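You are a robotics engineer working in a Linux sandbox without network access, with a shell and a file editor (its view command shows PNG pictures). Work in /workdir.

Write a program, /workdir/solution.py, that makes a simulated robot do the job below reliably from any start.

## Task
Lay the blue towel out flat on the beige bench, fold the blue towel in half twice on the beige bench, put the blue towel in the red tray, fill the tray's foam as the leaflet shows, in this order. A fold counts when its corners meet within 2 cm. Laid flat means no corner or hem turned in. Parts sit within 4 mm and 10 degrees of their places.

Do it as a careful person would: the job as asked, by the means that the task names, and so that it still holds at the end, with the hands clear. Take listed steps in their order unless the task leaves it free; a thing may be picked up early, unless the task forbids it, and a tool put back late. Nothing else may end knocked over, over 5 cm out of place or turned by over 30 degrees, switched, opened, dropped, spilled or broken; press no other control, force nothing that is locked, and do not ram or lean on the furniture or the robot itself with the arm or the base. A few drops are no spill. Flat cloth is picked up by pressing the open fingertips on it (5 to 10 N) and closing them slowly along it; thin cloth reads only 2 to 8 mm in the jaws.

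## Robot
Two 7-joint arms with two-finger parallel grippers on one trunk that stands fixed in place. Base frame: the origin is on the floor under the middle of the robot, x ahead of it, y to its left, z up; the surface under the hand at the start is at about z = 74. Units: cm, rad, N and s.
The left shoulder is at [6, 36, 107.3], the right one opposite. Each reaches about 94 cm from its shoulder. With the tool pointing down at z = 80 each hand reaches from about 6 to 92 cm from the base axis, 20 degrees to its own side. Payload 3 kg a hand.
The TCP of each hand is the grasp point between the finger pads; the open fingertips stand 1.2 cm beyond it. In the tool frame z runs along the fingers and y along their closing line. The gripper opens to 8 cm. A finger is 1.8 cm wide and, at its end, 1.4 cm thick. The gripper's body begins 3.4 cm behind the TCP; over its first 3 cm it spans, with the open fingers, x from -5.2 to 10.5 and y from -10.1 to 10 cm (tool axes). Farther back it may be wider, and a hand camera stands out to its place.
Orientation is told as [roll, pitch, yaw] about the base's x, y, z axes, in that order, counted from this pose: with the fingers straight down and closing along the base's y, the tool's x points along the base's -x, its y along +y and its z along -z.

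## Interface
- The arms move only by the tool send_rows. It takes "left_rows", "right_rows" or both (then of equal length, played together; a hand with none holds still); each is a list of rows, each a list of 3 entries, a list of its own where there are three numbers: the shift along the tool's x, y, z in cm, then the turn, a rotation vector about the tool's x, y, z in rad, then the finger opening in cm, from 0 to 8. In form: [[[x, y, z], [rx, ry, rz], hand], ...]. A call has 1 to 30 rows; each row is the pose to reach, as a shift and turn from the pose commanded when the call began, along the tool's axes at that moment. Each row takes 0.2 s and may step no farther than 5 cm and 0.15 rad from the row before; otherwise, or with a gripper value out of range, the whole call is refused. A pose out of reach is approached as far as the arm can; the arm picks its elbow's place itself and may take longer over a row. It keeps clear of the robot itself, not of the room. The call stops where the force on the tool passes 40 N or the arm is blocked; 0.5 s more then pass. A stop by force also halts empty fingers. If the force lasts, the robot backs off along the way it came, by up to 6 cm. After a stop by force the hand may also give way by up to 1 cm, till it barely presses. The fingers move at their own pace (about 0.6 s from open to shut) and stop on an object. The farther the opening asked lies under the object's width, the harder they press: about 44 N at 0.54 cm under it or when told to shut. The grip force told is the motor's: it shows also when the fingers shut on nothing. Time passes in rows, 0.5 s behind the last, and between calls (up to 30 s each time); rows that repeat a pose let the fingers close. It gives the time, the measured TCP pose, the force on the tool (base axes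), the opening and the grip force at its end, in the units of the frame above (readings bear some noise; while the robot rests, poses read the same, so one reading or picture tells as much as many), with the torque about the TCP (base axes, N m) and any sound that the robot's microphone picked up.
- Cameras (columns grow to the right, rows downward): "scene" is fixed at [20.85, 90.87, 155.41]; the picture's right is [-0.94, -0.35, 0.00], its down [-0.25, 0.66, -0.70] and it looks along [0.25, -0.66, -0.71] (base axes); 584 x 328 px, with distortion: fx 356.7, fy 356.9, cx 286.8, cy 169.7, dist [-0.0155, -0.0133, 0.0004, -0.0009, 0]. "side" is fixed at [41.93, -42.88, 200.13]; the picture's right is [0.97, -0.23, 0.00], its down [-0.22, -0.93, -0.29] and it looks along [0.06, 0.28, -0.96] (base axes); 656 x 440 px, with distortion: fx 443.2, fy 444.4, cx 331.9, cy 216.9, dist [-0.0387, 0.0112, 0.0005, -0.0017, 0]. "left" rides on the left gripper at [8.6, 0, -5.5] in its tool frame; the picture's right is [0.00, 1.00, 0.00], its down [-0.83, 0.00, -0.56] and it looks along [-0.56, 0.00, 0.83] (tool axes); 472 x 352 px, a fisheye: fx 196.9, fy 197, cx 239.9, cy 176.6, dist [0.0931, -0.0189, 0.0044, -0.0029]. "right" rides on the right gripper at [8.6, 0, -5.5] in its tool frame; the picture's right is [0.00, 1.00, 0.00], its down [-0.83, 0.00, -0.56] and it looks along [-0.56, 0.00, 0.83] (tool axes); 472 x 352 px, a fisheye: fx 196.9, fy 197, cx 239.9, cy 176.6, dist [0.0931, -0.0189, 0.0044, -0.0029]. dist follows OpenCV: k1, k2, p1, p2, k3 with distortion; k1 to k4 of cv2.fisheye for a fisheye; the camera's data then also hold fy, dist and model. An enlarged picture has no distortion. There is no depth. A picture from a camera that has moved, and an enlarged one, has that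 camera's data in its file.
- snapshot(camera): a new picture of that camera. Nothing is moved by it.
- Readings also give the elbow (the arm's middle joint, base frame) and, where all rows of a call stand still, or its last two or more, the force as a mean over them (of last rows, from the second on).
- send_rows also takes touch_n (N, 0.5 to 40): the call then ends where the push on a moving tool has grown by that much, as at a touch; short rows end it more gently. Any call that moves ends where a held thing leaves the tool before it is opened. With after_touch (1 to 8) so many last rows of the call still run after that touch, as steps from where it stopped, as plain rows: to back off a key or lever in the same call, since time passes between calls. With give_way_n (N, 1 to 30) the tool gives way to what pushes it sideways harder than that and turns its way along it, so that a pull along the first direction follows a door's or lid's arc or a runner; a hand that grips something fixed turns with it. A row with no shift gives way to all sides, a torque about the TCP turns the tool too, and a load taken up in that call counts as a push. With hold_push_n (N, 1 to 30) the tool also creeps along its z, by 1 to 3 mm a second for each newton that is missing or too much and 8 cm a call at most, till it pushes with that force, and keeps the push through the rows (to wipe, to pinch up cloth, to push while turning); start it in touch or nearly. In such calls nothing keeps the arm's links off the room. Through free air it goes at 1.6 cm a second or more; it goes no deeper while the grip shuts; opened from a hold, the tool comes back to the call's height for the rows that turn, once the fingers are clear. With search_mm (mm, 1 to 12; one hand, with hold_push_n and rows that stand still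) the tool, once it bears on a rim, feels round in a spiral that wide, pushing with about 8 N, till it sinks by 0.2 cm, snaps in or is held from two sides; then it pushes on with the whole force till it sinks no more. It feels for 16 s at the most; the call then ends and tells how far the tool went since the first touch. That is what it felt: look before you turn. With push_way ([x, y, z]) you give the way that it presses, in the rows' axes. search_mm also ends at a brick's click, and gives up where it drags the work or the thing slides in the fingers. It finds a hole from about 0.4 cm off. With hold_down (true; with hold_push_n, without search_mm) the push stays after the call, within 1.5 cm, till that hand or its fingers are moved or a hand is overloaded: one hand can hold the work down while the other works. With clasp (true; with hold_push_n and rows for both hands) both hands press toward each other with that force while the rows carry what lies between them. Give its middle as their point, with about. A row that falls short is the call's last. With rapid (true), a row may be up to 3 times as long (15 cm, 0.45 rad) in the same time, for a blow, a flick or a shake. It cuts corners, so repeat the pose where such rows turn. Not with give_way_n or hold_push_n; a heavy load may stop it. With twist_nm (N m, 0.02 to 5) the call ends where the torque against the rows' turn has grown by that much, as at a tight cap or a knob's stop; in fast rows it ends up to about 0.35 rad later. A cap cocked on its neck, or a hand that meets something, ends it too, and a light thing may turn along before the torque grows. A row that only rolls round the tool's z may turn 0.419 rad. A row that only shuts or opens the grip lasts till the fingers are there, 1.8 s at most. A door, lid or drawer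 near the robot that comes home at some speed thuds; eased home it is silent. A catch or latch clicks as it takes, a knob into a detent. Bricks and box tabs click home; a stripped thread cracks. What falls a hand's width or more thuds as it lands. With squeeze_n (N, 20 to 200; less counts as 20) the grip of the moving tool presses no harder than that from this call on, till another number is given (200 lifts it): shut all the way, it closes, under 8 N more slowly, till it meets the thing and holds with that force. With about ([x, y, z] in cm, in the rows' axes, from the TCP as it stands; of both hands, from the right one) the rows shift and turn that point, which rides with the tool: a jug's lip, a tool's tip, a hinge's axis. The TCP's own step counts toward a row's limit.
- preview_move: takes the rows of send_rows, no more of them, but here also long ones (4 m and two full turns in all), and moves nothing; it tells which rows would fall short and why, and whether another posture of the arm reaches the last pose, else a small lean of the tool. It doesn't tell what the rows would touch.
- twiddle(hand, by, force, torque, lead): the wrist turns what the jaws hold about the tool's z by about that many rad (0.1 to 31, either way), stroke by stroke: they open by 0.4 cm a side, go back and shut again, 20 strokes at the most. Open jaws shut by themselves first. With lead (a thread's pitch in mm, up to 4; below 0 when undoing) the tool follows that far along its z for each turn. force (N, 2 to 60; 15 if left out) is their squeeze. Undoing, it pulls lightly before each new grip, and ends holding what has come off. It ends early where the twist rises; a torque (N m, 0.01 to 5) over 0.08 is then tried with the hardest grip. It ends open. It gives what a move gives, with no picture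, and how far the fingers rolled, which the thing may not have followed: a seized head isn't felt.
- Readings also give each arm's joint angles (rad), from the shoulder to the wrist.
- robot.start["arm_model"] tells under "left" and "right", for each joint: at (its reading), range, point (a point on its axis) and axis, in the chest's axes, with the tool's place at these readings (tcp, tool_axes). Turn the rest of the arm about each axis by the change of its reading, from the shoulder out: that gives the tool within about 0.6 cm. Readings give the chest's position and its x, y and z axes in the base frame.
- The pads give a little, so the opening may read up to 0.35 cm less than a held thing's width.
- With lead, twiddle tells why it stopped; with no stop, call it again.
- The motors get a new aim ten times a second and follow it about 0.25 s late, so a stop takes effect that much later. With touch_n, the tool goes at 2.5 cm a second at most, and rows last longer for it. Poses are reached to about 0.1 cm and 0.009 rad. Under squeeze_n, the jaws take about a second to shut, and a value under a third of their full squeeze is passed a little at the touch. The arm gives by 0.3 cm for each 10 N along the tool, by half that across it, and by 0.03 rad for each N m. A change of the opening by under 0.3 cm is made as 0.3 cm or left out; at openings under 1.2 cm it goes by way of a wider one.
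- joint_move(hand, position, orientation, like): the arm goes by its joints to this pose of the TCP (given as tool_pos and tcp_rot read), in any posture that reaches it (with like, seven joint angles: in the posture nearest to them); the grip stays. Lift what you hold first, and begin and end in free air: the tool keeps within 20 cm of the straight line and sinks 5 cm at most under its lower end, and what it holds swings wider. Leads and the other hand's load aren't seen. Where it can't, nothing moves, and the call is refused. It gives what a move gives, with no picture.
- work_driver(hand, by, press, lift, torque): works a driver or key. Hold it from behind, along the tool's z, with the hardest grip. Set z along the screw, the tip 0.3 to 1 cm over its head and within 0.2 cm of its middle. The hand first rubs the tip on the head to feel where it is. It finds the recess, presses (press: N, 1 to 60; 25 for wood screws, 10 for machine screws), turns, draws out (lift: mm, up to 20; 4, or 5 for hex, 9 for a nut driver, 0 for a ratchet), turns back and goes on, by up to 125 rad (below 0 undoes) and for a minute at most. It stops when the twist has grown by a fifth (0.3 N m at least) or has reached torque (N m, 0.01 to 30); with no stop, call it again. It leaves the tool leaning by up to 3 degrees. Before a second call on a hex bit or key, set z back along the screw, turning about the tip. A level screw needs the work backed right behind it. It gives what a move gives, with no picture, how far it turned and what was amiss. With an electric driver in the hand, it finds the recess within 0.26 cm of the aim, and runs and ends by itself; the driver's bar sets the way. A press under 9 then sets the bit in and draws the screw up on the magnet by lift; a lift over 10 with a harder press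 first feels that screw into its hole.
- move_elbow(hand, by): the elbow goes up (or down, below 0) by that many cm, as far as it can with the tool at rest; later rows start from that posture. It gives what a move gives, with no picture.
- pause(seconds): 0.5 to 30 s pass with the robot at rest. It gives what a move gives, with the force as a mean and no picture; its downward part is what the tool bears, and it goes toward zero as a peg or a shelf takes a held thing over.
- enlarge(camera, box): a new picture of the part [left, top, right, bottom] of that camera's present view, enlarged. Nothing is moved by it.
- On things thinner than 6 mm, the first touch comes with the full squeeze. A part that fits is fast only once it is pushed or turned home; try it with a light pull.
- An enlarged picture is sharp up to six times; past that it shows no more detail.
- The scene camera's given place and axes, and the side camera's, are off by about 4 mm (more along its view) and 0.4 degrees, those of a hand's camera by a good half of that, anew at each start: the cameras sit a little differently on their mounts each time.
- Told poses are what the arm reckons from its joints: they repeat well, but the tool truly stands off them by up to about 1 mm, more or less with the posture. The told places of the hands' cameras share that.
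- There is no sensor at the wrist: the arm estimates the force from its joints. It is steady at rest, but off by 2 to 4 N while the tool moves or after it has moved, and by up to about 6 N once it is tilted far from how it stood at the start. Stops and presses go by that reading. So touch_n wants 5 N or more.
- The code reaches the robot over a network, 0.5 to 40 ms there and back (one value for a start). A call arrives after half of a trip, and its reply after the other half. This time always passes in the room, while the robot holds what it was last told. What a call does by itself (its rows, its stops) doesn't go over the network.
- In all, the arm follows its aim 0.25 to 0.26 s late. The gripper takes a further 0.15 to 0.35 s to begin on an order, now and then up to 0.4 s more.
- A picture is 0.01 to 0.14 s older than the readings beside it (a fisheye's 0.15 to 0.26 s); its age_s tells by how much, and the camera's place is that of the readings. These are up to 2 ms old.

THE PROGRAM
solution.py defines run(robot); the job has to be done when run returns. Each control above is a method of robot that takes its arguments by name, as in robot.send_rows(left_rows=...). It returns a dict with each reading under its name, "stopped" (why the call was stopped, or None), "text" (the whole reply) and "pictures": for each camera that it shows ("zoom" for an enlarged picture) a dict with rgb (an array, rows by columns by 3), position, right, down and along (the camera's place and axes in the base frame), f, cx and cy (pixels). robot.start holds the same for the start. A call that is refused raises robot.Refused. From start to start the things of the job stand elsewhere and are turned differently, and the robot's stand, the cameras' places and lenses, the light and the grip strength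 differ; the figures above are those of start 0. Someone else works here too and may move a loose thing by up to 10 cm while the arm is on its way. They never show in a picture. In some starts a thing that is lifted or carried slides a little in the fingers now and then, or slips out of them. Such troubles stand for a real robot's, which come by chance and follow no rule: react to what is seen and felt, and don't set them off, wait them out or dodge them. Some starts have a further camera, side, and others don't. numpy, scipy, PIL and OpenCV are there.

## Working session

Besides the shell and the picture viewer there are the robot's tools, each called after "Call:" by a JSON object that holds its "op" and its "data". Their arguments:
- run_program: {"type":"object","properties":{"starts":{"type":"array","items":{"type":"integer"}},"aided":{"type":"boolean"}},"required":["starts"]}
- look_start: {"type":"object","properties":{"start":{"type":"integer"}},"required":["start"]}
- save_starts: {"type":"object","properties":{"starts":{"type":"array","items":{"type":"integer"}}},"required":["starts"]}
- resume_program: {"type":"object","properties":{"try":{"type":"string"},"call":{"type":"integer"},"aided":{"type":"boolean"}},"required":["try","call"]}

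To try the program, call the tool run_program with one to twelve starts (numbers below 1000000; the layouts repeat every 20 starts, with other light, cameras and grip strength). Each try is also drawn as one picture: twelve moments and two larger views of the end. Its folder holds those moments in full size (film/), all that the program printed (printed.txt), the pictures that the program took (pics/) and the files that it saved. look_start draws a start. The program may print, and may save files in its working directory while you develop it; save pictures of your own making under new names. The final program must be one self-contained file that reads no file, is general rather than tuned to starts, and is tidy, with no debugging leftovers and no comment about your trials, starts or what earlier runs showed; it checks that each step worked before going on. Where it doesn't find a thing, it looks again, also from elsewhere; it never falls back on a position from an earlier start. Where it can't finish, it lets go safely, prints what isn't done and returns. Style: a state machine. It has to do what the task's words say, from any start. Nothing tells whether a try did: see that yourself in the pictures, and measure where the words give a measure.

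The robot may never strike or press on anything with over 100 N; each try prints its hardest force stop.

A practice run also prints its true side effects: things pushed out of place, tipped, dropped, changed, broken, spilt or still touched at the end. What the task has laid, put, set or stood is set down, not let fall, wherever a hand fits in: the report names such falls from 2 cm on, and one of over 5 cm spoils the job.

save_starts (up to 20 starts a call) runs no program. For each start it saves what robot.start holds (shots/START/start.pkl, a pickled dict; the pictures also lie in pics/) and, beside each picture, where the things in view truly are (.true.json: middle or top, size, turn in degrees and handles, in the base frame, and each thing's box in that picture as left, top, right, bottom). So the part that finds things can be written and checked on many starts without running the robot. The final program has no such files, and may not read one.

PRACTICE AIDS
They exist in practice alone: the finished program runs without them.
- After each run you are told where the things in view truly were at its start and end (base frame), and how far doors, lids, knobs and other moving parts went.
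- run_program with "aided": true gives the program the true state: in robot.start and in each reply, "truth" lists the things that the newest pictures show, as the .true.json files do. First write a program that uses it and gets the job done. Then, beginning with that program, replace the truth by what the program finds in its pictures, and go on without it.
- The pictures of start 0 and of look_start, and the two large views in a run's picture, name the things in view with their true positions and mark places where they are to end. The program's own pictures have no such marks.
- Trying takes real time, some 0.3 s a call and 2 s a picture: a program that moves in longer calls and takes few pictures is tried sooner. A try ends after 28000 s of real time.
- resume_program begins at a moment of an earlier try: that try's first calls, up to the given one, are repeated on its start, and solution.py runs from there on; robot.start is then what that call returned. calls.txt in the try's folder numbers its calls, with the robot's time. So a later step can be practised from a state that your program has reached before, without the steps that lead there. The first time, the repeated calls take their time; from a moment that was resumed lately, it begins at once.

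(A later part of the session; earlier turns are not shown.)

```bash
cd /workdir && cat src/0_base.py src/2_rig.py dev.py
```

```text
"""Spreads and folds the blue towel, stows it in the red tray and fills the tray's foam."""
import re
from collections import Counter
from contextlib import suppress
from dataclasses import dataclass
from itertools import product
from typing import Callable, NamedTuple

import cv2
import numpy as np
from scipy.ndimage import gaussian_filter1d, map_coordinates
from scipy.optimize import least_squares, minimize
from scipy.spatial.transform import Rotation

HANDS = ("left", "right")
SIGN = {"left": 1.0, "right": -1.0}
SHOULDER = {"left": np.array([6.0, 36.0, 107.3]), "right": np.array([6.0, -36.0, 107.3])}
DOWN = np.diag([-1.0, 1.0, -1.0])
BENCH_Z, POCKET_Z, FOAM_Z = 74.0, 74.5, 76.26
TOWEL_SIDE = 33.3
V = dict() #DEV


class Setback(Exception):
    """A step did not come off; the state machine decides how to go on."""


def need(condition, complaint):
    if not condition:
        raise Setback(complaint)


# ---------------------------------------------------------------- geometry

def vec(*values):
    return np.array(values, float)


AHEAD, LEFT = vec(1, 0), vec(0, 1)


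def norm(v):
    return np.linalg.norm(v, axis=-1)


def unit(v):
    return np.asarray(v, float) / (norm(v)[..., None] + 1e-12)


def perp(v):
    return vec(-v[1], v[0])


def heading(v):
    return float(np.arctan2(v[1], v[0]))


def towards(angle):
    return vec(np.cos(angle), np.sin(angle))


def wrap(angle, period=2 * np.pi):
    return (angle + period / 2) % period - period / 2


def bearing(hand, xy):
    return heading(np.asarray(xy)[:2] - SHOULDER[hand][:2])


def grid(*ranges):
    return np.stack(np.meshgrid(*ranges, indexing="ij"), -1)


def posed(points, pose):
    """Points of a thing that stands at pose [x, y, z, yaw]."""
    c, s = towards(pose[3])
    return np.asarray(points) @ np.array([[c, s, 0], [-s, c, 0], [0, 0, 1]]) + pose[:3]


def box_distance(offsets, half):
    """Signed distance from a box about the origin."""
    out = np.abs(offsets) - half
    return norm(np.maximum(out, 0)) + np.minimum(out.max(-1), 0)


def frame(yaw, lean=(0.0, 0.0)):
    """Tool axes: fingers down, turned by yaw, then leant by a level rotation vector."""
    turn = Rotation.from_rotvec([lean[0], lean[1], 0]) * Rotation.from_rotvec([0, 0, yaw])
    return turn.as_matrix() @ DOWN


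def leaning(side, angle):
    """The lean that takes the gripper's body toward a side."""
    return perp(unit(side)) * angle


def way(xy=None, z=None, yaw=None, lean=None, grip=None):
    """A waypoint [x, y, z, yaw, lean x, lean y, opening]; what is left out stays as it is."""
    blank = (np.nan, np.nan)
    parts = (*(blank if xy is None else xy[:2]), z, yaw, *(blank if lean is None else lean), grip)
    return np.array([np.nan if v is None else v for v in parts], float)


def filled(waypoint, before):
    return np.where(np.isnan(waypoint), before, waypoint)


def turned(*profile):
    """Points on a body of revolution, from (height, radius) pairs."""
    return np.array([[*(r * towards(a)), z] for z, r in profile for a in np.arange(32) * np.pi / 16])


def boxed(*profile):
    """Points round a block, from (height, half length, half width)."""
    steps = np.linspace(-1, 1, 5 + int(1.5 * profile[0][1]))
    rim = [(i, j) for i in steps for j in steps if 1 in (abs(i), abs(j))]
    return np.array([[i * a, j * b, z] for z, a, b in profile for i, j in rim])


COMPASS = np.array([towards(a) for a in np.arange(24) * np.pi / 12]).T


# ---------------------------------------------------------------- the things of the job

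@dataclass(eq=False)
class Part:
    name: str
    colour: Callable        # which tints belong to its coloured portion
    marker: np.ndarray      # points on that portion
    body: np.ndarray        # points on all of it
    waist: float            # the height up to which its sides are straight
    pocket: tuple           # its place in the tray: x, y, yaw
    hole: tuple             # the pocket's radius, or its half length and half width
    period: float = 0.0     # the turn after which it looks the same; 0 if it is round

    def width(self, twist=0.0):
        return 2 * (self.body[:, :2] @ perp(towards(twist))).max()

    @property
    def height(self):
        return self.body[:, 2].max()

    @property
    def fallen(self):
        """Its points when it lies on its side with its top ahead."""
        return self.body[:, [2, 0, 1]] + vec(0, 0, self.width() / 2)


OIL = Part("oil bottle", lambda u, v, w: (u > 0.6) & (v > -0.15), turned((5.95, 0.74), (7.07, 0.74), (8.6, 0.1)),
           turned((0, 1.58), (2.5, 1.58), (5, 1.58), (7.1, 0.74), (8, 0.3), (8.6, 0.1)), 5.0, (-13.5, -7.5, 0), (1.67,))
TIN = Part("grease tin", lambda u, v, w: (u < -0.62) & (v < 0.05), turned((2.8, 2.4), (3.6, 2.4)),
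           turned((0, 2.35), (2.5, 2.4), (3.6, 2.4)), 3.6, (-13.0, 7.0, 0), (2.45,))
BITS = Part("bit case", lambda u, v, w: (u > 0.3) & (v < -0.25), boxed((2.42, 2.6, 1.0), (4.05, 2.6, 1.0), (4.2, 2.45, 0.85)),
            boxed((0, 2.65, 1.08), (2.5, 2.65, 1.08), (4.2, 2.65, 1.08)), 4.1, (-7.5, 0.53, np.pi / 2), (2.76, 1.19), np.pi)
LOCK = Part("threadlock bottle", lambda u, v, w: (u < -0.3) & (v > 0.42), turned((3.95, 1.15), (4.03, 1.15)),
            turned((0, 1.15), (2, 1.15), (4.3, 1.15), (4.9, 0.7), (6, 0.62), (7.1, 0.15)), 4.0, (-14.0, -0.37, 0), (1.22,))
COUPLING = Part("air coupling", lambda u, v, w: w < 0.72, turned((4.2, 0.6)),
                turned((0, 0.8), (2.1, 0.8), (2.3, 1.03), (4.2, 1.03)), 4.1, (-7.5, -7.5, 0), (0.93,))
PLUGS = Part("earplug case", lambda u, v, w: (u > 0) & (u < 0.5) & (v > 0.3), boxed((2.82, 1.19, 1.19), (3.85, 1.19, 1.19), (4, 1.04, 1.04)),
             boxed((0, 1.28, 1.28), (2.5, 1.28, 1.28), (4, 1.28, 1.28)), 3.9, (-7.2, 8.0, 0), (1.39, 1.39), np.pi / 2)
LEAFLET_ORDER = (OIL, TIN, BITS, LOCK, COUPLING, PLUGS)
TRAY = boxed((0, 17.1, 11.2), (3, 17.1, 11.2))
COMPARTMENT = vec(6.5, 0, 0.4)
LEAFLET = np.array([[10.2 * up, along, 28.7 * up] for up in np.linspace(0, 1, 20) for along in np.linspace(0, 42, 22)])


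def pocket_of(part, tray):
    return vec(*posed([*part.pocket[:2], POCKET_Z - BENCH_Z], tray), tray[3] + part.pocket[2])
# ---------------------------------------------------------------- the arms

class Rig:
    """The two arms, moved through waypoints in the base frame."""

    def __init__(self, robot):
        self.robot = robot
        self.pos, self.axes, self.aim, self.width, self.force, self.joints = {}, {}, {}, {}, {}, {}
        self.mount, self.text = {}, ""
        self.read(robot.start)
        for h in HANDS:
            self.aim[h] = self.measured(h, min(8.0, self.width[h]))
            cam, back = dict(robot.start["pictures"][h]), self.axes[h].T
            cam["position"] = back @ (cam["position"] - self.pos[h])
            cam.update({k: back @ cam[k] for k in ("right", "down", "along")})
            self.mount[h] = cam
        self.trim = {h: np.zeros(6) for h in HANDS}

    def read(self, reply):
        self.text = reply.get("text", "")
        for h in HANDS:
            self.pos[h] = vec(*reply[h + "_tool_pos"])
            self.axes[h] = Rotation.from_euler("xyz", reply[h + "_tcp_rot"]).as_matrix() @ DOWN
            self.width[h] = reply[h + "_gripper_width"]
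            self.force[h] = vec(*reply.get(h + "_mean force", reply[h + "_ft_force"]))
            self.joints[h] = vec(*reply[h + "_joint angles"])

    def measured(self, hand, grip, about=None):
        """Where a hand is, as a waypoint; of the yaws that fit, the one nearest to about or to the wrist's turn."""
        along = self.axes[hand][:, 2]
        lean = unit(vec(along[1], -along[0])) * np.arccos(np.clip(-along[2], -1, 1))
        yaw = heading((frame(0, lean) @ DOWN).T @ self.axes[hand] @ DOWN[:, 0])
        if about is None:
            about = bearing(hand, self.pos[hand]) + SIGN[hand] * self.joints[hand][6]
        return vec(*self.pos[hand], about + wrap(yaw - about), *lean, grip)

    def rows(self, paths, step, turn):
        """Poses in small steps through each hand's waypoints, the hands keeping time."""
        paths = {h: list(np.atleast_2d(w)) for h, w in paths.items()}
        rows = {h: [self.aim[h]] for h in paths}
        for i in range(max(map(len, paths.values()))):
            goals = {h: filled(w[min(i, len(w) - 1)], rows[h][-1]) for h, w in paths.items()}
            count = max(max(norm(d[:3]) / step, np.hypot(d[3], norm(d[4:6])) / turn + 0.05)
                        for d in (goals[h] - rows[h][-1] for h in paths))
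            for h in paths:
                line = np.linspace(rows[h][-1], goals[h], int(np.ceil(count)) + 1)[1:]
                line[:, 6] = goals[h][6]
                rows[h].extend(line)
        return {h: poses[1:] for h, poses in rows.items()}

    def feasible(self, **paths):
        """Whether the arms could run through waypoints without falling short."""
        rows = {h + "_rows": self.relative(h, poses) for h, poses in self.rows(paths, 10, 0.5).items()}
        self.preview = self.robot.preview_move(**rows)["text"]
        return "fall short" not in self.preview

    def attempt(self, step=4.5, turn=0.145, hold=0, options=None, **paths):
        """Runs the hands through their waypoints, together; tells whether they got to the last."""
        rows = {h: poses + poses[-1:] * hold for h, poses in self.rows(paths, step, turn).items()}
        return all(self.send({h: rows[h][first:first + 30] for h in paths}, options or {})
                   for first in range(0, len(next(iter(rows.values()))), 30))

    def move(self, **arguments):
        need(self.attempt(**arguments), "a move was cut short")

    def rub(self, step=4.5, hold=0, options=None, **paths):
        """Runs a short, light move in touch with the bench, going on from where a passing jolt stopped it."""
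        rows = {h: poses + poses[-1:] * hold for h, poses in self.rows(paths, step, 0.145).items()}
        for _ in range(8):
            if self.attempt(options=options, **rows):
                return
            stop = re.search(r"stopped in row (\d+)", self.text)
            if not stop or max(norm(self.force[h]) for h in rows) > 25:
                return
            rows = {h: poses[min(int(stop[1]), len(poses)) - 1:] for h, poses in rows.items()}

    def send(self, poses, options):
        reply = self.robot.send_rows(**{h + "_rows": self.relative(h, p) for h, p in poses.items()}, **options)
        self.read(reply)
        cut = reply["stopped"] or "approached as far" in reply["text"]
        for h, p in poses.items():
            self.aim[h] = self.measured(h, p[-1][6]) if cut or "hold_push_n" in options else p[-1]
        return not cut

    def relative(self, hand, poses):
        aim = self.aim[hand]
        back = frame(aim[3], aim[4:6]).T
        return [[(back @ (p[:3] - aim[:3])).tolist(),
                 Rotation.from_matrix(back @ frame(p[3], p[4:6])).as_rotvec().tolist(), float(p[6])] for p in poses]

    def fingers(self, options=None, **openings):
        """Rows that only work the grippers."""
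        return self.attempt(options=options, **{h: [way(grip=g) for g in np.atleast_1d(gs)] for h, gs in openings.items()})

    def posture(self, hand, goal, like):
        """Takes a hand to a waypoint with its joints near the given ones."""
        angles = Rotation.from_matrix(frame(goal[3], goal[4:6]) @ DOWN).as_euler("xyz")
        self.read(self.robot.joint_move(hand=hand, position=goal[:3].tolist(), orientation=angles.tolist(), like=list(like)))
        self.aim[hand] = self.measured(hand, self.aim[hand][6], goal[3])

    def trimmed(self, hand, cam, trim):
        """A hand's picture with its camera's place corrected by a shift and a turn in the tool's axes."""
        axes = self.axes[hand]
        turn = Rotation.from_rotvec(axes @ trim[3:]).as_matrix()
        return dict(cam, position=cam["position"] + axes @ trim[:3], **{k: turn @ cam[k] for k in ("right", "down", "along")})

    def shoot(self, hand, centre, half, z=BENCH_Z):
        """An enlarged picture of a patch of a level plane, from a hand's camera."""
        hx, hy = np.broadcast_to(half, 2)
        patch = grid(centre[0] + vec(-hx, 0, hx), centre[1] + vec(-hy, 0, hy), [z]).reshape(-1, 3)
        uv = project(self.mount[hand], (patch - self.pos[hand]) @ self.axes[hand])
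        size = np.array(self.mount[hand]["rgb"].shape[1::-1])
        low = np.clip(uv.min(0), 0, size - 20)
        high = np.clip(uv.max(0), low + 20, size)
        cam = self.robot.enlarge(camera=hand, box=[int(v) for v in (*low, *high)])["pictures"]["zoom"]
        return self.trimmed(hand, cam, self.trim[hand])

    def look(self, hand, centre, half, z=BENCH_Z, res=0.1):
        return TopView(self.shoot(hand, centre, half, z), centre, np.add(half, 2), z, res)

    def overhead(self, hand, xy, height, pitch=0.3):
        """The waypoint that puts a hand's camera over xy, or as near to that as it reaches."""
        p = vec(xy[0], xy[1], height) - frame(0, (0, pitch)) @ self.mount[hand]["position"]
        pose = way(p, p[2], 0, (0, pitch), 8)
        while norm(stretch_of(hand, pose)) > 70:
            pose[:2] += unit(SHOULDER[hand][:2] - pose[:2])
            pose[5] = max(pose[5] - 0.03, 0)
        return pose


def room(pose, obstacles):
    """The least distance between the gripper, at a waypoint, and some points."""
    q, gap = (obstacles - pose[:3]) @ frame(pose[3], pose[4:6]), pose[6] / 2
    boxes = (((0, 0, -13.4), (3.8, 10.1, 10)), ((2.65, 0, -13.4), (7.85, 5.5, 10)),
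             ((0, 0, -2.1), (1.1, gap + 2.6, 1.3)), ((0, 0, 0.2), (0.9, gap + 1.5, 1.0)))
    return min(box_distance(q - middle, half).min(initial=20) for middle, half in boxes)


def shell(pose):
    """Points on the gripper's body at a waypoint."""
    housing, camera = (grid(xs, np.linspace(-y, y, 7), [-3.4, -8, -13]).reshape(-1, 3) for xs, y in (([-3.8, 0, 3.8], 10), ([-5.2, 7, 10.5], 5.5)))
    return np.vstack([housing, camera]) @ frame(pose[3], pose[4:6]).T + pose[:3]


def stretch_of(hand, pose):
    """From an arm's shoulder to its wrist, at a waypoint."""
    along, back = frame(pose[3], pose[4:6])[:, 2], SHOULDER[hand] - pose[:3]
    return 8.8 * unit(back - along * (back @ along)) - 21.1 * along - back


def in_reach(hand, pose, least=24, homeward=None):
    """A waypoint, leant as much as it takes for the arm to be neither at full stretch nor folded up."""
    pose, homeward = pose.copy(), SHOULDER[hand][:2] - pose[:2] if homeward is None else homeward
    for _ in range(20):
        span = norm(stretch_of(hand, pose))
        if least < span < 71.3:
            break
        pose[4:6] += leaning(homeward, 0.04 if span > 50 else -0.04)
    return pose


def strain(hand, pose):
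    """A penalty for a waypoint near the limits of an arm with its elbow up."""
    stretch, level = stretch_of(hand, pose), pose[3] - bearing(hand, pose)
    span, length = norm(stretch[:2]), norm(stretch)
    dip = 0.21 + np.arccos(min((length ** 2 + 475) / (78.6 * length), 1)) - np.arctan2(stretch[2], span)
    forearm = vec(*unit(stretch[:2]) * np.cos(dip), -np.sin(dip)) @ frame(pose[3], pose[4:6])
    roll = wrap(np.arctan2(-forearm[1], -forearm[0]) - level)
    turn, bend = SIGN[hand] * (level + wrap(roll, np.pi)), np.arccos(forearm[2]) * np.cos(roll)
    return (0.05 * abs(turn) + 20 * max(0, turn - 1.7, -3.3 - turn) + 12 * max(0, 0.15 - bend)
            + 0.3 * max(0, 24 - span) + 2 * max(0, length - 68))
import re,sys,os,time,pickle
import numpy as np
np.set_printoptions(precision=2,suppress=True,legacy='1.25',linewidth=200)
class Spy:
    """logs every call"""
    def __init__(s,robot):
        s._r=robot; s.start=robot.start; s.Refused=robot.Refused; s.truth={}; s.n=0; s.t0=time.time(); s.t=0
        s.f=open('calls.log','w',buffering=1); s._see(robot.start)
        s.no=int(re.findall(r'start(\d+)',os.getcwd())[-1])
        s.T=pickle.load(open('/workdir/data/truth.pkl','rb'))[s.no%20]
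        s.edge=s.T['beige bench_top']['top'][0]-23.75; s.ty=s.T['red tray']['centre'][1]+11.5; s.o=np.array([s.edge,s.ty,74])
        if 'left' not in s.start.get('pictures',{}) or 'right' not in s.start['pictures']:
            s.start=dict(s.start); s.start['pictures']={}
            for c in('left','right'): q=robot.snapshot(camera=c); s._see(q); s.start['pictures'].update(q['pictures'])
            s.start.setdefault('arm_model',pickle.load(open('/workdir/shots/0/start.pkl','rb'))['arm_model'])
        sys.stdout=open('log.txt','w',buffering=1)
    def _see(s,r):
        for t in r.get('truth',[]): s.truth[t['name']+('_top' if 'top' in t else '')]=t
    def __getattr__(s,name):
        fn=getattr(s._r,name)
        def call(**kw):
            r=fn(**kw); s._see(r); s.n+=1
            o=' '.join(f'{k}={v}' for k,v in kw.items() if not k.endswith('rows'))
            hs=[h for h in('left','right') if h+'_rows' in kw or kw.get('hand')==h]
            l=f"{s.n} {name} {o}"
            if 'left_tool_pos' in r:
                s.t=r['time']; l+=f" t{r['time']}"
                for h in hs: l+=f" |{h[0]}{len(kw.get(h+'_rows',[]))} {r[h+'_tool_pos']} {np.round(r[h+'_tcp_rot'],2).tolist()} w{r[h+'_gripper_width']} g{r[h+'_grip_force']} F{r[h+'_ft_force']} q{np.round(r[h+'_joint angles'],1).tolist()}"
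            known=('tool_pos','tcp_rot','ft_force','torque:','gripper_width','grip_force','joint angles','elbow:','joints allow','chest ','time:','mean force','stops so far','stops so')
            ex=[x for x in r['text'].split('\n') if x.strip() and not any(k in x for k in known)] if name not in('snapshot','enlarge') else []
            if ex:
                l+=' !! '+' / '.join(ex)
                if name!='preview_move' and 'changed by as much' not in ex[0] and 'since the first touch' not in ex[0]: print(f'  !!{s.n}',re.sub(r' out of reach, approached as far as the arm can| \(the readings are from after the stop\)|; the commanded pose is now the measured one|the force on the tool passed its| \(1 is at the shoulder\)','',' / '.join(ex))[:150])
            s.f.write(l.replace(', ',',')+'\n')
            return r
        return call
    def tw(s,tag):
        t=s.truth.get('blue towel')
        if t: print(f"[{tag}] #{s.n} t{s.t:.0f}/{time.time()-s.t0:.0f}",' '.join('(%.1f %.1f %.1f)'%tuple(np.array(c)-s.o) for c in t.get('own_corners')),t.get('lies_open'),'top %.1f'%(t.get('top_z')-74),s.meet())
        else: print(f"[{tag}] #{s.n} t{s.t:.0f}/{time.time()-s.t0:.0f}")
    def meet(s):
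        o=s.own(); d=sorted(np.linalg.norm(o[i]-o[k]) for i in range(4) for k in range(i))
        return 'MEET %.1f'%d[-1] if d[-1]<8 else 'meet %.1f'%d[1] if d[1]<8 else ''
    def report(s):
        T=s.truth
        if 'red tray' not in T: return
        from main import LEAFLET_ORDER,pocket_of,vec,wrap
        t=T['red tray']; tray=vec(*t['centre'][:2],74,np.radians(t['yaw']+90)); s.tw('end')
        from main import posed
        print('   in tray',posed(np.array(T['blue towel']['own_corners'])-tray[:3],vec(0,0,0,-tray[3])).round(1).tolist())
        print('END tray',tray[:2]-s.T['red tray']['centre'][:2],'%.1f'%np.degrees(tray[3]),' '.join('%s %.2f/%.2f/%.0f'%(p.name[:3],np.linalg.norm(T[p.name]['centre'][:2]-pocket_of(p,tray)[:2]),T[p.name]['centre'][2]-s.T[p.name]['centre'][2]-.5,np.degrees(wrap(np.radians(T[p.name]['yaw'])-pocket_of(p,tray)[3],p.period)) if p.period else 0) for p in LEAFLET_ORDER if p.name in T))
    def own(s): return np.array(s.truth['blue towel']['own_corners'])[:,:2]
    def keep(s,name,obj): pickle.dump((obj,s.truth),open(name+'.pkl','wb'))

def load(f):
    import json,cv2
    c=json.load(open(f[:-3]+'json')); c={k:(np.array(v) if isinstance(v,list) else v) for k,v in c.items()}; c['rgb']=cv2.imread(f)[...,::-1].copy(); return c
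```

```bash
cd /workdir && cat src/3_parts.py
```

```text
# ---------------------------------------------------------------- the bench and its rigid things

CARRY = 0.6             # how far over the bench a part is carried
SLANTS = 0.8, -0.62     # how the hand leans before and after it turns a fallen part upright


class Bench:
    """What is known of the bench, and the handling of the tray and the parts on it."""

    def __init__(self, rig):
        self.rig = rig
        self.paper, self.parts, self.seated, self.fallen, self.lost = {}, {}, [], set(), set()
        self.tray = self.home = self.leaflet = self.edge = self.end = None
        self.heap, self.carried = np.zeros((0, 3)), None

    # ----- finding things

    def survey(self):
        rig = self.rig
        rig.move(**{h: way(z=112) for h in HANDS})
        rig.move(left=rig.overhead("left", (48, 42), 126))
        for station in ((48, -12), (50, -35), (58, 5)):
            rig.move(hold=1, right=rig.overhead("right", station, 126))
            view = TopView(rig.robot.snapshot(camera="right")["pictures"]["right"], (55, -10), (32, 50), 76, 0.2)
            self.paper["right"] = bench_colour(view)
            reds = view.patches(is_tray(*view.tint(self.paper["right"])), 250, gap=1.0)
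            if reds:
                break
        need(reds, "the tray is not in sight")
        self.tray = vec(*(reds[0].mean(0) - vec(4, 0)), BENCH_Z, 0)
        self.find_tray()
        self.home = self.tray.copy()
        rig.move(hold=1, left=rig.overhead("left", self.tray[:2] + vec(-6, 61), 120))
        view = rig.look("left", self.tray[:2] + vec(0, 65), (27, 34))
        self.paper["left"] = bench_colour(view)
        self.edge, self.end, self.leaflet = find_bench(view, self.paper["left"], self.tray)

    def find_tray(self):
        """Places the tray by its red rim, from above."""
        for offset in ((-5, 0), (-2, 8), (-2, -8)):
            self.rig.move(hold=1, right=[way(z=max(90, self.rig.pos["right"][2])),
                                         self.rig.overhead("right", self.tray[:2] + offset, 120)])
            view = self.rig.look("right", self.tray, (28, 24), 77)
            for rim in view.patches(is_tray(*view.tint(self.paper["right"])), 250, gap=1.5)[:1]:
                pose, misfit = view.match(rim, TRAY, BENCH_Z, np.arange(-0.6, 0.61, 0.1))
                self.tray = pose
                if misfit < 0.5:
                    return
        raise Setback("the tray's rim is not in sight")

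    def spot_parts(self, hand, view):
        """The loose parts on the bench in a view: their poses, and whether they have fallen over."""
        hidden = view.silhouette(posed(LEAFLET, self.leaflet), 0.3) | view.silhouette(posed(TRAY, self.tray), 0.3)
        wanted = [part for part in LEAFLET_ORDER if part not in self.seated]
        found = {part: (pose, False) for part, pose in find_parts(view, self.paper[hand], hidden, dict.fromkeys(wanted, BENCH_Z)).items()}
        for part in PAINT.keys() & wanted:
            pose, score = find_fallen(view, self.paper[hand], hidden, part)
            if score > (0.7 if part in found else 0.58):
                found[part] = pose, True
            if score > 0.5 and V.get('fall'): print('  fallen', part.name[:3], pose, '%.2f' % score, part in found and found[part][1]) #DEV
        return {part: spot for part, spot in found.items() if self.edge < spot[0][0] < self.edge + 50 and spot[0][1] < self.end}

    def note(self, part, pose, fallen=False):
        self.parts[part] = pose
        self.fallen = self.fallen | {part} if fallen else self.fallen - {part}
        self.lost.discard(part)

    def find_loose(self):
        """Searches the bench from above for the parts that are not in the foam, and stands up those that have fallen."""
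        self.lost = set(LEAFLET_ORDER) - set(self.seated)
        self.parts, self.fallen = {part: self.parts[part] for part in self.seated}, set()
        side = self.home[1] + 11.5
        for x, y in ((14, 50), (22, 20), (8, 64), (22, 40), (8, 30), (8, 5)):
            self.withdraw("right")
            self.rig.move(hold=1, left=[way(z=max(90, self.rig.pos["left"][2])),
                                        self.rig.overhead("left", (self.edge + x, side + y), 116)])
            for centre in grid(self.edge + max(x - 7, 11) + vec(0, 19), side + y + vec(-12, 12)).reshape(-1, 2):
                view = self.rig.look("left", centre, (12, 15), 77, 0.07)
                for part, (pose, fallen) in self.spot_parts("left", view).items():
                    if (np.abs(view.cast(posed(self.shape(part, fallen), pose).mean(0)) - centre) < vec(11.5, 14.5)).all():
                        self.note(part, pose, fallen)
            if not self.lost:
                break
        for part in list(self.fallen):
            self.stand_up("left", part)

    def note_heap(self, hand, view):
        rims = view.patches(is_towel(*view.tint(self.paper[hand])), 15)
        self.heap = np.vstack([self.heap[:0], *(np.c_[rim, np.full(len(rim), z)][::8] for rim in rims for z in (76.5, 78.5))])

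    def loose(self):
        return [part for part in LEAFLET_ORDER if part not in self.seated and part not in self.lost]

    def shape(self, part, fallen=None):
        return part.fallen if (part in self.fallen if fallen is None else fallen) else part.body

    # ----- planning

    def obstacles(self, but=None):
        others = [posed(self.shape(part), pose) for part, pose in self.parts.items() if part is not but]
        wall = grid([self.edge + 47.5], self.home[1] + np.arange(-10, 52, 2), BENCH_Z + np.arange(4, 25, 4)).reshape(-1, 3)
        return np.vstack([posed(LEAFLET, self.leaflet), wall, posed(TRAY, self.tray), self.heap, *others])

    def stance(self, hand, part, pose, hold, play, skews=(0,), across=None):
        """The best waypoint to have a part at a pose between the fingers, if may be across a yaw: (merit, room, waypoint)."""
        twist, tip, level = hold
        obstacles, period = self.obstacles(part), part.period or np.pi / 12
        obstacles = obstacles[norm(obstacles[:, :2] - pose[:2]) < 22]
        options = []
        for turns, skew in product(range(-int(5 / period), int(5 / period) + 1), skews):
            yaw = wrap(pose[3] + twist, period) + period * turns + skew
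            grasp = way(pose, pose[2] + level, yaw, leaning(towards(yaw), tip), min(part.width(twist + skew) + 2 * play, 8))
            cost = strain(hand, grasp) + (0 if across is None else 1.5 * np.cos(yaw - across) ** 2)
            if cost < 8:
                clear = room(grasp, obstacles)
                options.append((min(clear, 1.5, 4 * clear - 1.5) - cost - 5 * abs(skew), clear, grasp))
        return max(options, key=lambda option: option[0], default=(-np.inf, -np.inf, None))

    def plan(self, hand, part, goal, shallow=False):
        """Waypoints to take a part and to set it down at a goal, and the least room at either."""
        plans, highest = [], part.waist + 0.35
        skews = (0, -0.4, 0.4) if part.period and goal[2] == BENCH_Z else (0,)
        for twist, tip in product((0, np.pi / 2) if part is BITS else (0,), (0, 0.35, 0.7) if part is OIL else (0, 0.3, -0.3)):
            lowest = max(2.4 if goal[2] == BENCH_Z else 3.35 + 0.6 * abs(tip), part.waist - 0.9, part.height - 3.3 / np.cos(tip))
            for level in [highest] if shallow else np.linspace(lowest, highest, 1 + int((highest - lowest) / 0.3 + 0.5)):
                take = self.stance(hand, part, self.parts[part], (twist, tip, level), 0.5 if shallow else 0.8, skews)
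                put = self.stance(hand, part, goal, (twist, tip, level), 0.45)
                merit = take[0] + put[0] - 0.3 * twist - 2 * abs(tip) - (4 if part is OIL else 1.5) * level
                plans.append((merit, take[2], put[2], min(take[1], put[1])))
        _, grasp, put, clear = max(plans, key=lambda plan: plan[0])
        need(grasp is not None and put is not None, f"the {part.name} is out of reach")
        return grasp, put, clear

    def free_spot(self, hand, part, xs, ys):
        """A handy place in a region that keeps a part away from the others."""
        spots = grid(np.arange(*xs), np.arange(*ys)).reshape(-1, 2)
        gaps = [norm(spots - pose[:2]) - 3 * (OIL in (part, other)) for other, pose in self.parts.items() if other is not part]
        gaps.append(2 * (spots - self.leaflet[:2]) @ -towards(self.leaflet[3]) - 8)
        merit = np.minimum(np.min(gaps, 0), 10) - 0.03 * norm(spots - self.parts[part][:2])
        merit -= 0.5 * np.maximum(37 - norm(spots - SHOULDER[hand][:2]), 0)
        return vec(*spots[merit.argmax()], BENCH_Z, 0)

    def track(self, hand, goal, obstacles, radius):
        """Level points to a goal, over the bench and, where that is cheap, round what stands on it."""
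        start = self.rig.aim[hand][:2]
        vias = grid(self.edge + np.arange(4, 28, 3), np.linspace(start[1], goal[1], 7)).reshape(-1, 2)
        sheet, best = posed(LEAFLET[:22], self.leaflet)[:, :2], (np.inf, None)
        for via in ((start + goal[:2]) / 2, *vias):
            line = np.vstack([np.linspace(a, b, 2 + int(norm(b - a) / 2.5))[1:] for a, b in ((start, via), (via, goal[:2]))])
            tops = ((norm(line[:, None] - obstacles[:, :2]) < radius) * (obstacles[:, 2] - BENCH_Z)).max(1)
            span = norm(line - SHOULDER[hand][:2])
            toll = 1 + 0.6 * tops + np.maximum(35 - span, 0) + 3 * np.maximum(span - max(span[0], span[-1], 66), 0)
            toll += np.maximum(10 - norm(line[:, None] - sheet).min(1), 0)
            cost = toll @ norm(np.diff(line, axis=0, prepend=[start]))
            best = min(best, (cost, np.vstack([start, line])), key=lambda option: option[0])
        return best[1]

    def travel(self, hand, goal, lowest, part=None):
        """Takes a hand, and the part in it, over a waypoint: at the lowest height, or as much higher as is needed."""
        start, obstacles = self.rig.aim[hand], self.obstacles(part)
        below, radius = (self.carried[2][2] - BENCH_Z, part.body[:, 0].max() + 3) if part else (0, 0)
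        line = self.track(hand, goal, obstacles[len(LEAFLET)::3], radius)
        run = np.r_[0, np.cumsum(norm(np.diff(line, axis=0)) + 1e-3)]
        floor = np.array([max(lowest, obstacles[norm(obstacles[:, :2] - xy) < radius, 2].max(initial=0) + below + 1.4) for xy in line])
        if part:
            floor = np.maximum(floor, (box_distance(line - self.tray[:2], (20, 14)) < 0) * (BENCH_Z + below + 4.4))

        def route(late):
            poses = start + np.outer(np.clip((run / run[-1] - max(late, 0)) / (1 - abs(late)), 0, 1), goal - start)
            poses[:, :2], poses[:, 2], poses[:, 6] = line, floor, self.rig.width[hand]
            if part:
                poses[:, 4:6] = [posed([*start[4:6], 0], vec(0, 0, 0, yaw - start[3]))[:2] for yaw in poses[:, 3]]
            for pose in poses:
                while room(pose, obstacles) < 1.0 and pose[2] < lowest + 14:
                    pose[2] += 1
            return poses

        poses = min(map(route, (0, 0.35, -0.35)), key=lambda option: option[:, 2].sum())
        poses[:, 2] = (poses[:, 2] - 0.8 * np.abs(run[:, None] - run)).max(1)
        poses[:, 2], poses[:, 6] = np.maximum(poses[:, 2], start[2] - 0.8 * run), start[6]
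        if not part:
            poses = [poses[0], *(in_reach(hand, pose) for pose in poses[:0:-2][::-1]), way(z=lowest)]
        self.rig.move(step=4.9, hold=1, **{hand: poses})

    def withdraw(self, hand):
        """Takes an empty hand up and out to its own side."""
        y = self.home[1] + 66 if hand == "left" else min(self.home[1] - 8, -42)
        rest = way((max(self.edge + 12, 42), y), 104, 0, (0, 0), 8)
        if norm(self.rig.aim[hand][:3] - rest[:3]) > 1:
            self.rig.move(**{hand: [way(z=max(90, self.rig.aim[hand][2])), way(z=max(96, self.rig.aim[hand][2])), rest]})

    # ----- handling parts

    def hover(self, part, grasp):
        """The upright waypoint from which to look at a part: over it, or nearer to the robot if something is in the way."""
        obstacles = self.obstacles(part)
        poses = [way(grasp[:2] - AHEAD * back, 87, grasp[3], (0, 0), 8) for back in range(7)]
        return max(poses, key=lambda pose: min(room(pose, obstacles), 1.1))

    def inspect(self, hand, part, goal):
        """Looks at a part and what is round it from close above, with the hand turned to take it."""
        rig = self.rig
        grasp = self.plan(hand, part, goal)[0]
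        for _ in range(4):
            if rig.aim[hand][6] < 8:
                rig.fingers(**{hand: 8})
            self.travel(hand, self.hover(part, grasp), 87)
            view = rig.look(hand, grasp, 8, 77, 0.05)
            found = {p: pose for p, (pose, fallen) in self.spot_parts(hand, view).items() if not fallen}
            need(part in found, f"the {part.name} does not stand where it did")
            self.parts.update({p: pose for p, pose in found.items() if p is part or norm(pose[:2] - grasp[:2]) < 7})
            self.note_heap(hand, view)
            before, grasp = grasp, self.plan(hand, part, goal)[0]
            if norm(grasp[:2] - before[:2]) < 1.5 and abs(grasp[3] - before[3]) < 0.6:
                return

    def grip(self, hand, part, grasp, put):
        """Comes down round a part at one waypoint and closes on it, to take it to another."""
        rig = self.rig
        rig.move(**{hand: [way(grasp, 87, grasp[3], grasp[4:6], 8), way(z=BENCH_Z + self.shape(part)[:, 2].max() + 2.5, grip=grasp[6])]})
        need(rig.attempt(step=1.5, options={"touch_n": 8}, **{hand: grasp}) or rig.pos[hand][2] < grasp[2] + 0.25,
             f"a finger met something by the {part.name}")
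        rig.fingers({"squeeze_n": 40}, **{hand: [0, 0]})
        self.check_held(hand, part, put)
        self.carried = hand, part, filled(way(grip=put[6]), grasp)

    def take(self, hand, part, goal, shallow=False):
        """Grips a standing part; gives the waypoint at which to set it down."""
        grasp, put, clear = self.plan(hand, part, goal, shallow)
        print('take', hand[0], part.name[:3], '%.1f' % clear, np.round(grasp[:6], 1), np.round(put[3], 1), end=' ') #DEV
        need(clear > -0.5 or shallow, f"no room to take the {part.name}")
        self.grip(hand, part, grasp, put)
        return put

    def check_held(self, hand, part, put):
        need(abs(self.rig.width[hand] - put[6] + 1) < 0.5, f"the {part.name} is not in the fingers")

    def let_go(self, hand, opening):
        self.carried = None
        self.rig.fingers(**{hand: [opening] * 3})
        self.rig.move(hold=1, **{hand: in_reach(hand, filled(way(z=87), self.rig.aim[hand]))})

    def land(self, hand, put):
        """Lowers the held part till it touches, and leaves it there."""
        self.rig.attempt(step=0.4, options={"touch_n": 6}, **{hand: way(z=put[2] - 1.0)})
        print('set %.2f' % (self.rig.pos[hand][2] - put[2]), self.rig.width[hand]) #DEV
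        self.let_go(hand, put[6])

    def set_down(self, hand, part, put):
        """Carries a part to a waypoint on the bench and leaves it there."""
        self.travel(hand, put, put[2] + CARRY, part)
        self.check_held(hand, part, put)
        self.land(hand, put)

    def shift(self, hand, part, goal):
        """Stands a part elsewhere on the bench; one that is close to the towel is taken by its very top and eased away first."""
        self.inspect(hand, part, goal)
        pose = self.parts[part]
        close = norm(self.heap[:, :2] - pose[:2]).min(initial=np.inf) < part.width() / 2 + 1
        put = self.take(hand, part, goal, shallow=close)
        if close:
            obstacles = self.obstacles(part)[:, :2]
            aside = max(pose[:2] + 5 * COMPASS.T, key=lambda xy: norm(obstacles - xy).min())
            self.rig.move(step=1.0, **{hand: [way(z=put[2] + 0.3), way(aside)]})
        self.set_down(hand, part, put)
        self.parts[part] = goal

    def examine(self, hand, part):
        """Looks at a part that seems to have fallen from straight above; tells whether it has."""
        middle = posed(self.shape(part), self.parts[part]).mean(0)
        pose = self.rig.overhead(hand, middle, 99)
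        pose[2] = max(pose[2], 103 if room(pose, self.obstacles()) < 1 else 0)
        self.rig.fingers(**{hand: 8})
        self.travel(hand, pose, pose[2])
        view = self.rig.look(hand, middle, 9, 77, 0.05)
        found = self.spot_parts(hand, view)
        need(part in found, f"the {part.name} is not where it was")
        self.note(part, *found[part])
        self.note_heap(hand, view)
        return part in self.fallen

    def side_grip(self, hand, part, xy, yaw, tips):
        """The merit of having a fallen part between the fingers with each of some leans, and the waypoint for the first."""
        obstacles, across = self.obstacles(part), part.width(np.pi / 2)
        obstacles, options = obstacles[norm(obstacles[:, :2] - xy) < 24], []
        for turn in wrap(yaw) + 2 * np.pi * vec(-1, 0, 1):
            poses = [way(xy, BENCH_Z + (3.6 if tip < 0 else 1.45 + 0.3 * tip), turn, leaning(towards(turn), tip), across + 1.8) for tip in tips]
            if strain(hand, poses[0]) < 8:
                options.append((min(min(2 * room(pose, obstacles) - 1, 3) - strain(hand, pose) for pose in poses), poses[0]))
        return max(options, key=lambda option: option[0], default=(-np.inf, None))

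    def stand_up(self, hand, part):
        """Grips a fallen part aslant and turns it onto its foot; where that cannot be done, it is first laid in a better place."""
        rig, level = self.rig, max(3.5, part.height - 4)
        for _ in range(3):
            if not self.examine(hand, part):
                return
            pose = self.parts[part]
            xy = pose[:2] + towards(pose[3]) * level
            merit, grasp = self.side_grip(hand, part, xy, pose[3], SLANTS[:1])
            aslant, flip = merit > -0.5, 0
            if not aslant:
                merit, grasp, flip = max(((*self.side_grip(hand, part, xy, pose[3] + f, [0]), f) for f in (0, np.pi)), key=lambda o: o[0])
            need(merit > -4, f"no room to take the fallen {part.name}")
            options = []
            for spot in grid(np.arange(self.edge + 7, self.leaflet[0] - 9, 4), np.arange(self.home[1] + 48, self.end - 6, 4)).reshape(-1, 2):
                for yaw in np.arange(8) * np.pi / 4:
                    worth, put = self.side_grip(hand, part, spot, yaw, SLANTS)
                    cost, lay = (0, put) if aslant or put is None else self.side_grip(hand, part, spot, yaw + flip, [0])
                    options.append((min(worth, 1.5) + min(cost, 0) - 0.02 * norm(spot - xy), lay, yaw))
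            _, put, yaw = max(options, key=lambda option: option[0])
            print('  side', part.name[:3], aslant, '%.1f %.1f' % (merit, _), grasp, put, end=' ') #DEV
            put[6] -= 0.9
            self.grip(hand, part, grasp, put)
            self.travel(hand, put, put[2] + CARRY, part)
            if aslant:
                rig.move(turn=0.1, **{hand: [way(z=put[2] + CARRY + (level - 1) * np.sin(SLANTS[0] - tip), lean=leaning(towards(yaw), tip))
                                             for tip in np.linspace(*SLANTS, 6)[1:]]})
                put[2] = BENCH_Z + level + 0.2
            self.check_held(hand, part, put)
            self.land(hand, put)
            self.note(part, vec(*(put[:2] - towards(yaw) * level * (not aslant)), BENCH_Z, yaw + np.pi / 2 * aslant), not aslant)
        need(not self.examine(hand, part), f"the {part.name} does not stay standing")

    # ----- the tray and its foam

    def berth(self):
        """The place, as near to the right as may be, at which the left hand reaches the tray's compartment."""
        pose = self.home - vec(0, 7, 0, 0)
        while norm(posed(COMPARTMENT + vec(9.6, 6.7, 0), pose)[:2] - SHOULDER["left"][:2]) > 88:
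            pose[:2] += -0.5 * AHEAD if pose[0] > self.home[0] - 7 else 0.5 * LEFT
        return pose

    def dock(self):
        """The place at which the left hand, upright, reaches all of the foam."""
        pose = self.home.copy()
        while pose[1] < self.leaflet[1] - 15 and (pose[1] < -10 or norm(pocket_of(COUPLING, pose)[:2] - SHOULDER["left"][:2]) > 69):
            pose[1] += 0.5
        return pose

    def slide_tray(self, goal):
        """Draws the tray to a place, unless it is there, by the middle of its right wall."""
        rig = self.rig
        self.find_tray()
        if norm(self.tray[:2] - goal[:2]) < 1.5:
            return
        start, end = (posed([1.0, -11.2, 2.3], pose) for pose in (self.tray, goal))
        self.travel("right", way(start, 88, self.tray[3], (0, 0), 8), 88)
        rig.move(right=way(z=79.5, grip=3.4))
        need(rig.attempt(step=1.0, options={"touch_n": 8}, right=way(z=start[2])), "a finger met the tray's rim")
        rig.fingers({"squeeze_n": 40}, right=[0, 0])
        need(0.1 < rig.width["right"] < 1.5, "the tray's wall is not in the fingers")
        try:
            rig.move(step=1.0, turn=0.04, hold=1, right=way(end, yaw=goal[3]))
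        finally:
            self.let_go("right", 3.0)
        self.tray = goal.copy()
        self.find_tray()
        self.parts.update({part: pocket_of(part, self.tray) for part in self.seated})
        need(norm(self.tray[:2] - goal[:2]) < 1.5, "the tray did not follow")

    def gauge_foam(self, hand):
        """Fits the foam's pose and the seat of a hand's camera to views of the empty pockets from several sides."""
        rig, views = self.rig, []
        middle = posed([-11, 0, 0], self.tray)[:2]
        self.travel(hand, way(middle, 92, 0, (0, 0), 8), 92)
        for turn, offset, z in ((0, 4, 92), (0, 0, 83), (1.5, 4, 90), (2.9, 3, 87)):
            yaw = -SIGN[hand] * turn
            rig.move(hold=2, **{hand: way(middle + towards(yaw) * offset, max(z, 87 if self.seated else 0), yaw, (0, 0), 8)})
            view = rig.look(hand, middle, (6.5, 11), FOAM_Z, 0.04)
            rays = pocket_rays(view, self.tray, self.loose())
            if rays:
                views.append((view.eye, rays, rig.axes[hand]))
        need(len(views) > 2, "the foam's pockets are not in sight")

        def misfit(p):
            tray, errors = vec(p[0], p[1], BENCH_Z, p[2]), [(p[3:] + rig.trim[hand]) * np.repeat([0.7, 30], 3)]
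            for eye, rays, axes in views:
                turn = Rotation.from_rotvec(axes @ p[6:]).as_matrix()
                errors.append(pocket_misfit(eye + axes @ p[3:6], {k: r @ turn.T for k, r in rays.items()}, tray))
            return np.concatenate(errors)

        fit = least_squares(misfit, np.r_[self.tray[[0, 1, 3]], np.zeros(6)], loss="soft_l1", f_scale=0.03, x_scale="jac", max_nfev=30)
        print('gauge', fit.x, '%.3f' % np.median(np.abs(fit.fun))) #DEV
        need(np.median(np.abs(fit.fun)) < 0.07, "the foam's pockets do not match")
        self.tray[[0, 1, 3]] = fit.x[:3]
        rig.trim[hand] = rig.trim[hand] + fit.x[3:]

    def insert(self, hand, part):
        """Takes a part from the bench and sinks it into its pocket."""
        rig, pocket = self.rig, pocket_of(part, self.tray)
        self.inspect(hand, part, pocket)
        put = self.take(hand, part, pocket)
        rim = put[2] + FOAM_Z - POCKET_Z
        self.travel(hand, put, self.carried[2][2] + CARRY, part)
        self.check_held(hand, part, put)
        rig.move(hold=1, **{hand: way(z=rim + 1.8)})
        rig.attempt(step=0.3, options={"touch_n": 8}, **{hand: way(z=put[2] - 0.4)})
        touched = rig.pos[hand][2]
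        print('in', rig.pos[hand] - put[:3], rig.width[hand], end=' ') #DEV
        if touched > put[2] + 0.8:
            rig.attempt(hold=9, options={"hold_push_n": 10, "search_mm": 5, "push_way": (-rig.axes[hand][2]).tolist()}, **{hand: way()})
            print('  search', rig.pos[hand] - put[:3], rig.force[hand], rig.width[hand], end=' ') #DEV
        self.carried[2][2] += max(0, touched - rim)
        need(rig.pos[hand][2] < max(rim - 0.7, touched - 1.3), f"the {part.name} does not go into its pocket")
        self.parts[part] = pocket
        self.seated.append(part)
        self.let_go(hand, put[6])

    def sits(self, hand, part):
        """Whether a part shows where it would if it sat on the floor of its pocket."""
        pocket = pocket_of(part, self.tray)
        view = self.rig.look(hand, pocket, 7, POCKET_Z + part.marker[:, 2].mean(), 0.05)
        found = find_parts(view, self.paper[hand], ~view.silhouette(posed(part.marker, pocket), 1.2), {part: POCKET_Z})
        print('seat', found[part][:2] - pocket[:2] if found else None) #DEV
        return part in found and norm(found[part][:2] - pocket[:2]) < 0.28

    def reseat(self, hand, part):
        """Straightens a part that sits askew in its pocket between the jaws, from another side than before, and presses it down."""
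        rig, pocket = self.rig, pocket_of(part, self.tray)
        holds = [(twist, 0, part.waist + 0.35) for twist in ((0, np.pi / 2) if part is BITS else (0,))]
        _, clear, grasp = max((self.stance(hand, part, pocket, hold, 1.1, across=rig.aim[hand][3]) for hold in holds), key=lambda s: s[0])
        need(clear > -0.3, f"no room to get at the {part.name}")
        print('  reseat', '%.1f' % clear, grasp, end=' ') #DEV
        rig.move(**{hand: [way(grasp, 87, grasp[3], (0, 0), 8), way(z=POCKET_Z + part.height + 3.5, grip=grasp[6])]})
        rig.attempt(step=1.0, options={"touch_n": 8}, **{hand: grasp})
        rig.fingers({"squeeze_n": 25}, **{hand: [0, 0]})
        if rig.width[hand] > 1:
            rig.attempt(step=0.3, options={"touch_n": 8}, **{hand: way(z=grasp[2] - 0.9)})
        print(rig.pos[hand][2] - grasp[2], rig.width[hand], end=' ') #DEV
        self.let_go(hand, max(rig.width[hand] + 0.9, grasp[6] - 1.3))
```

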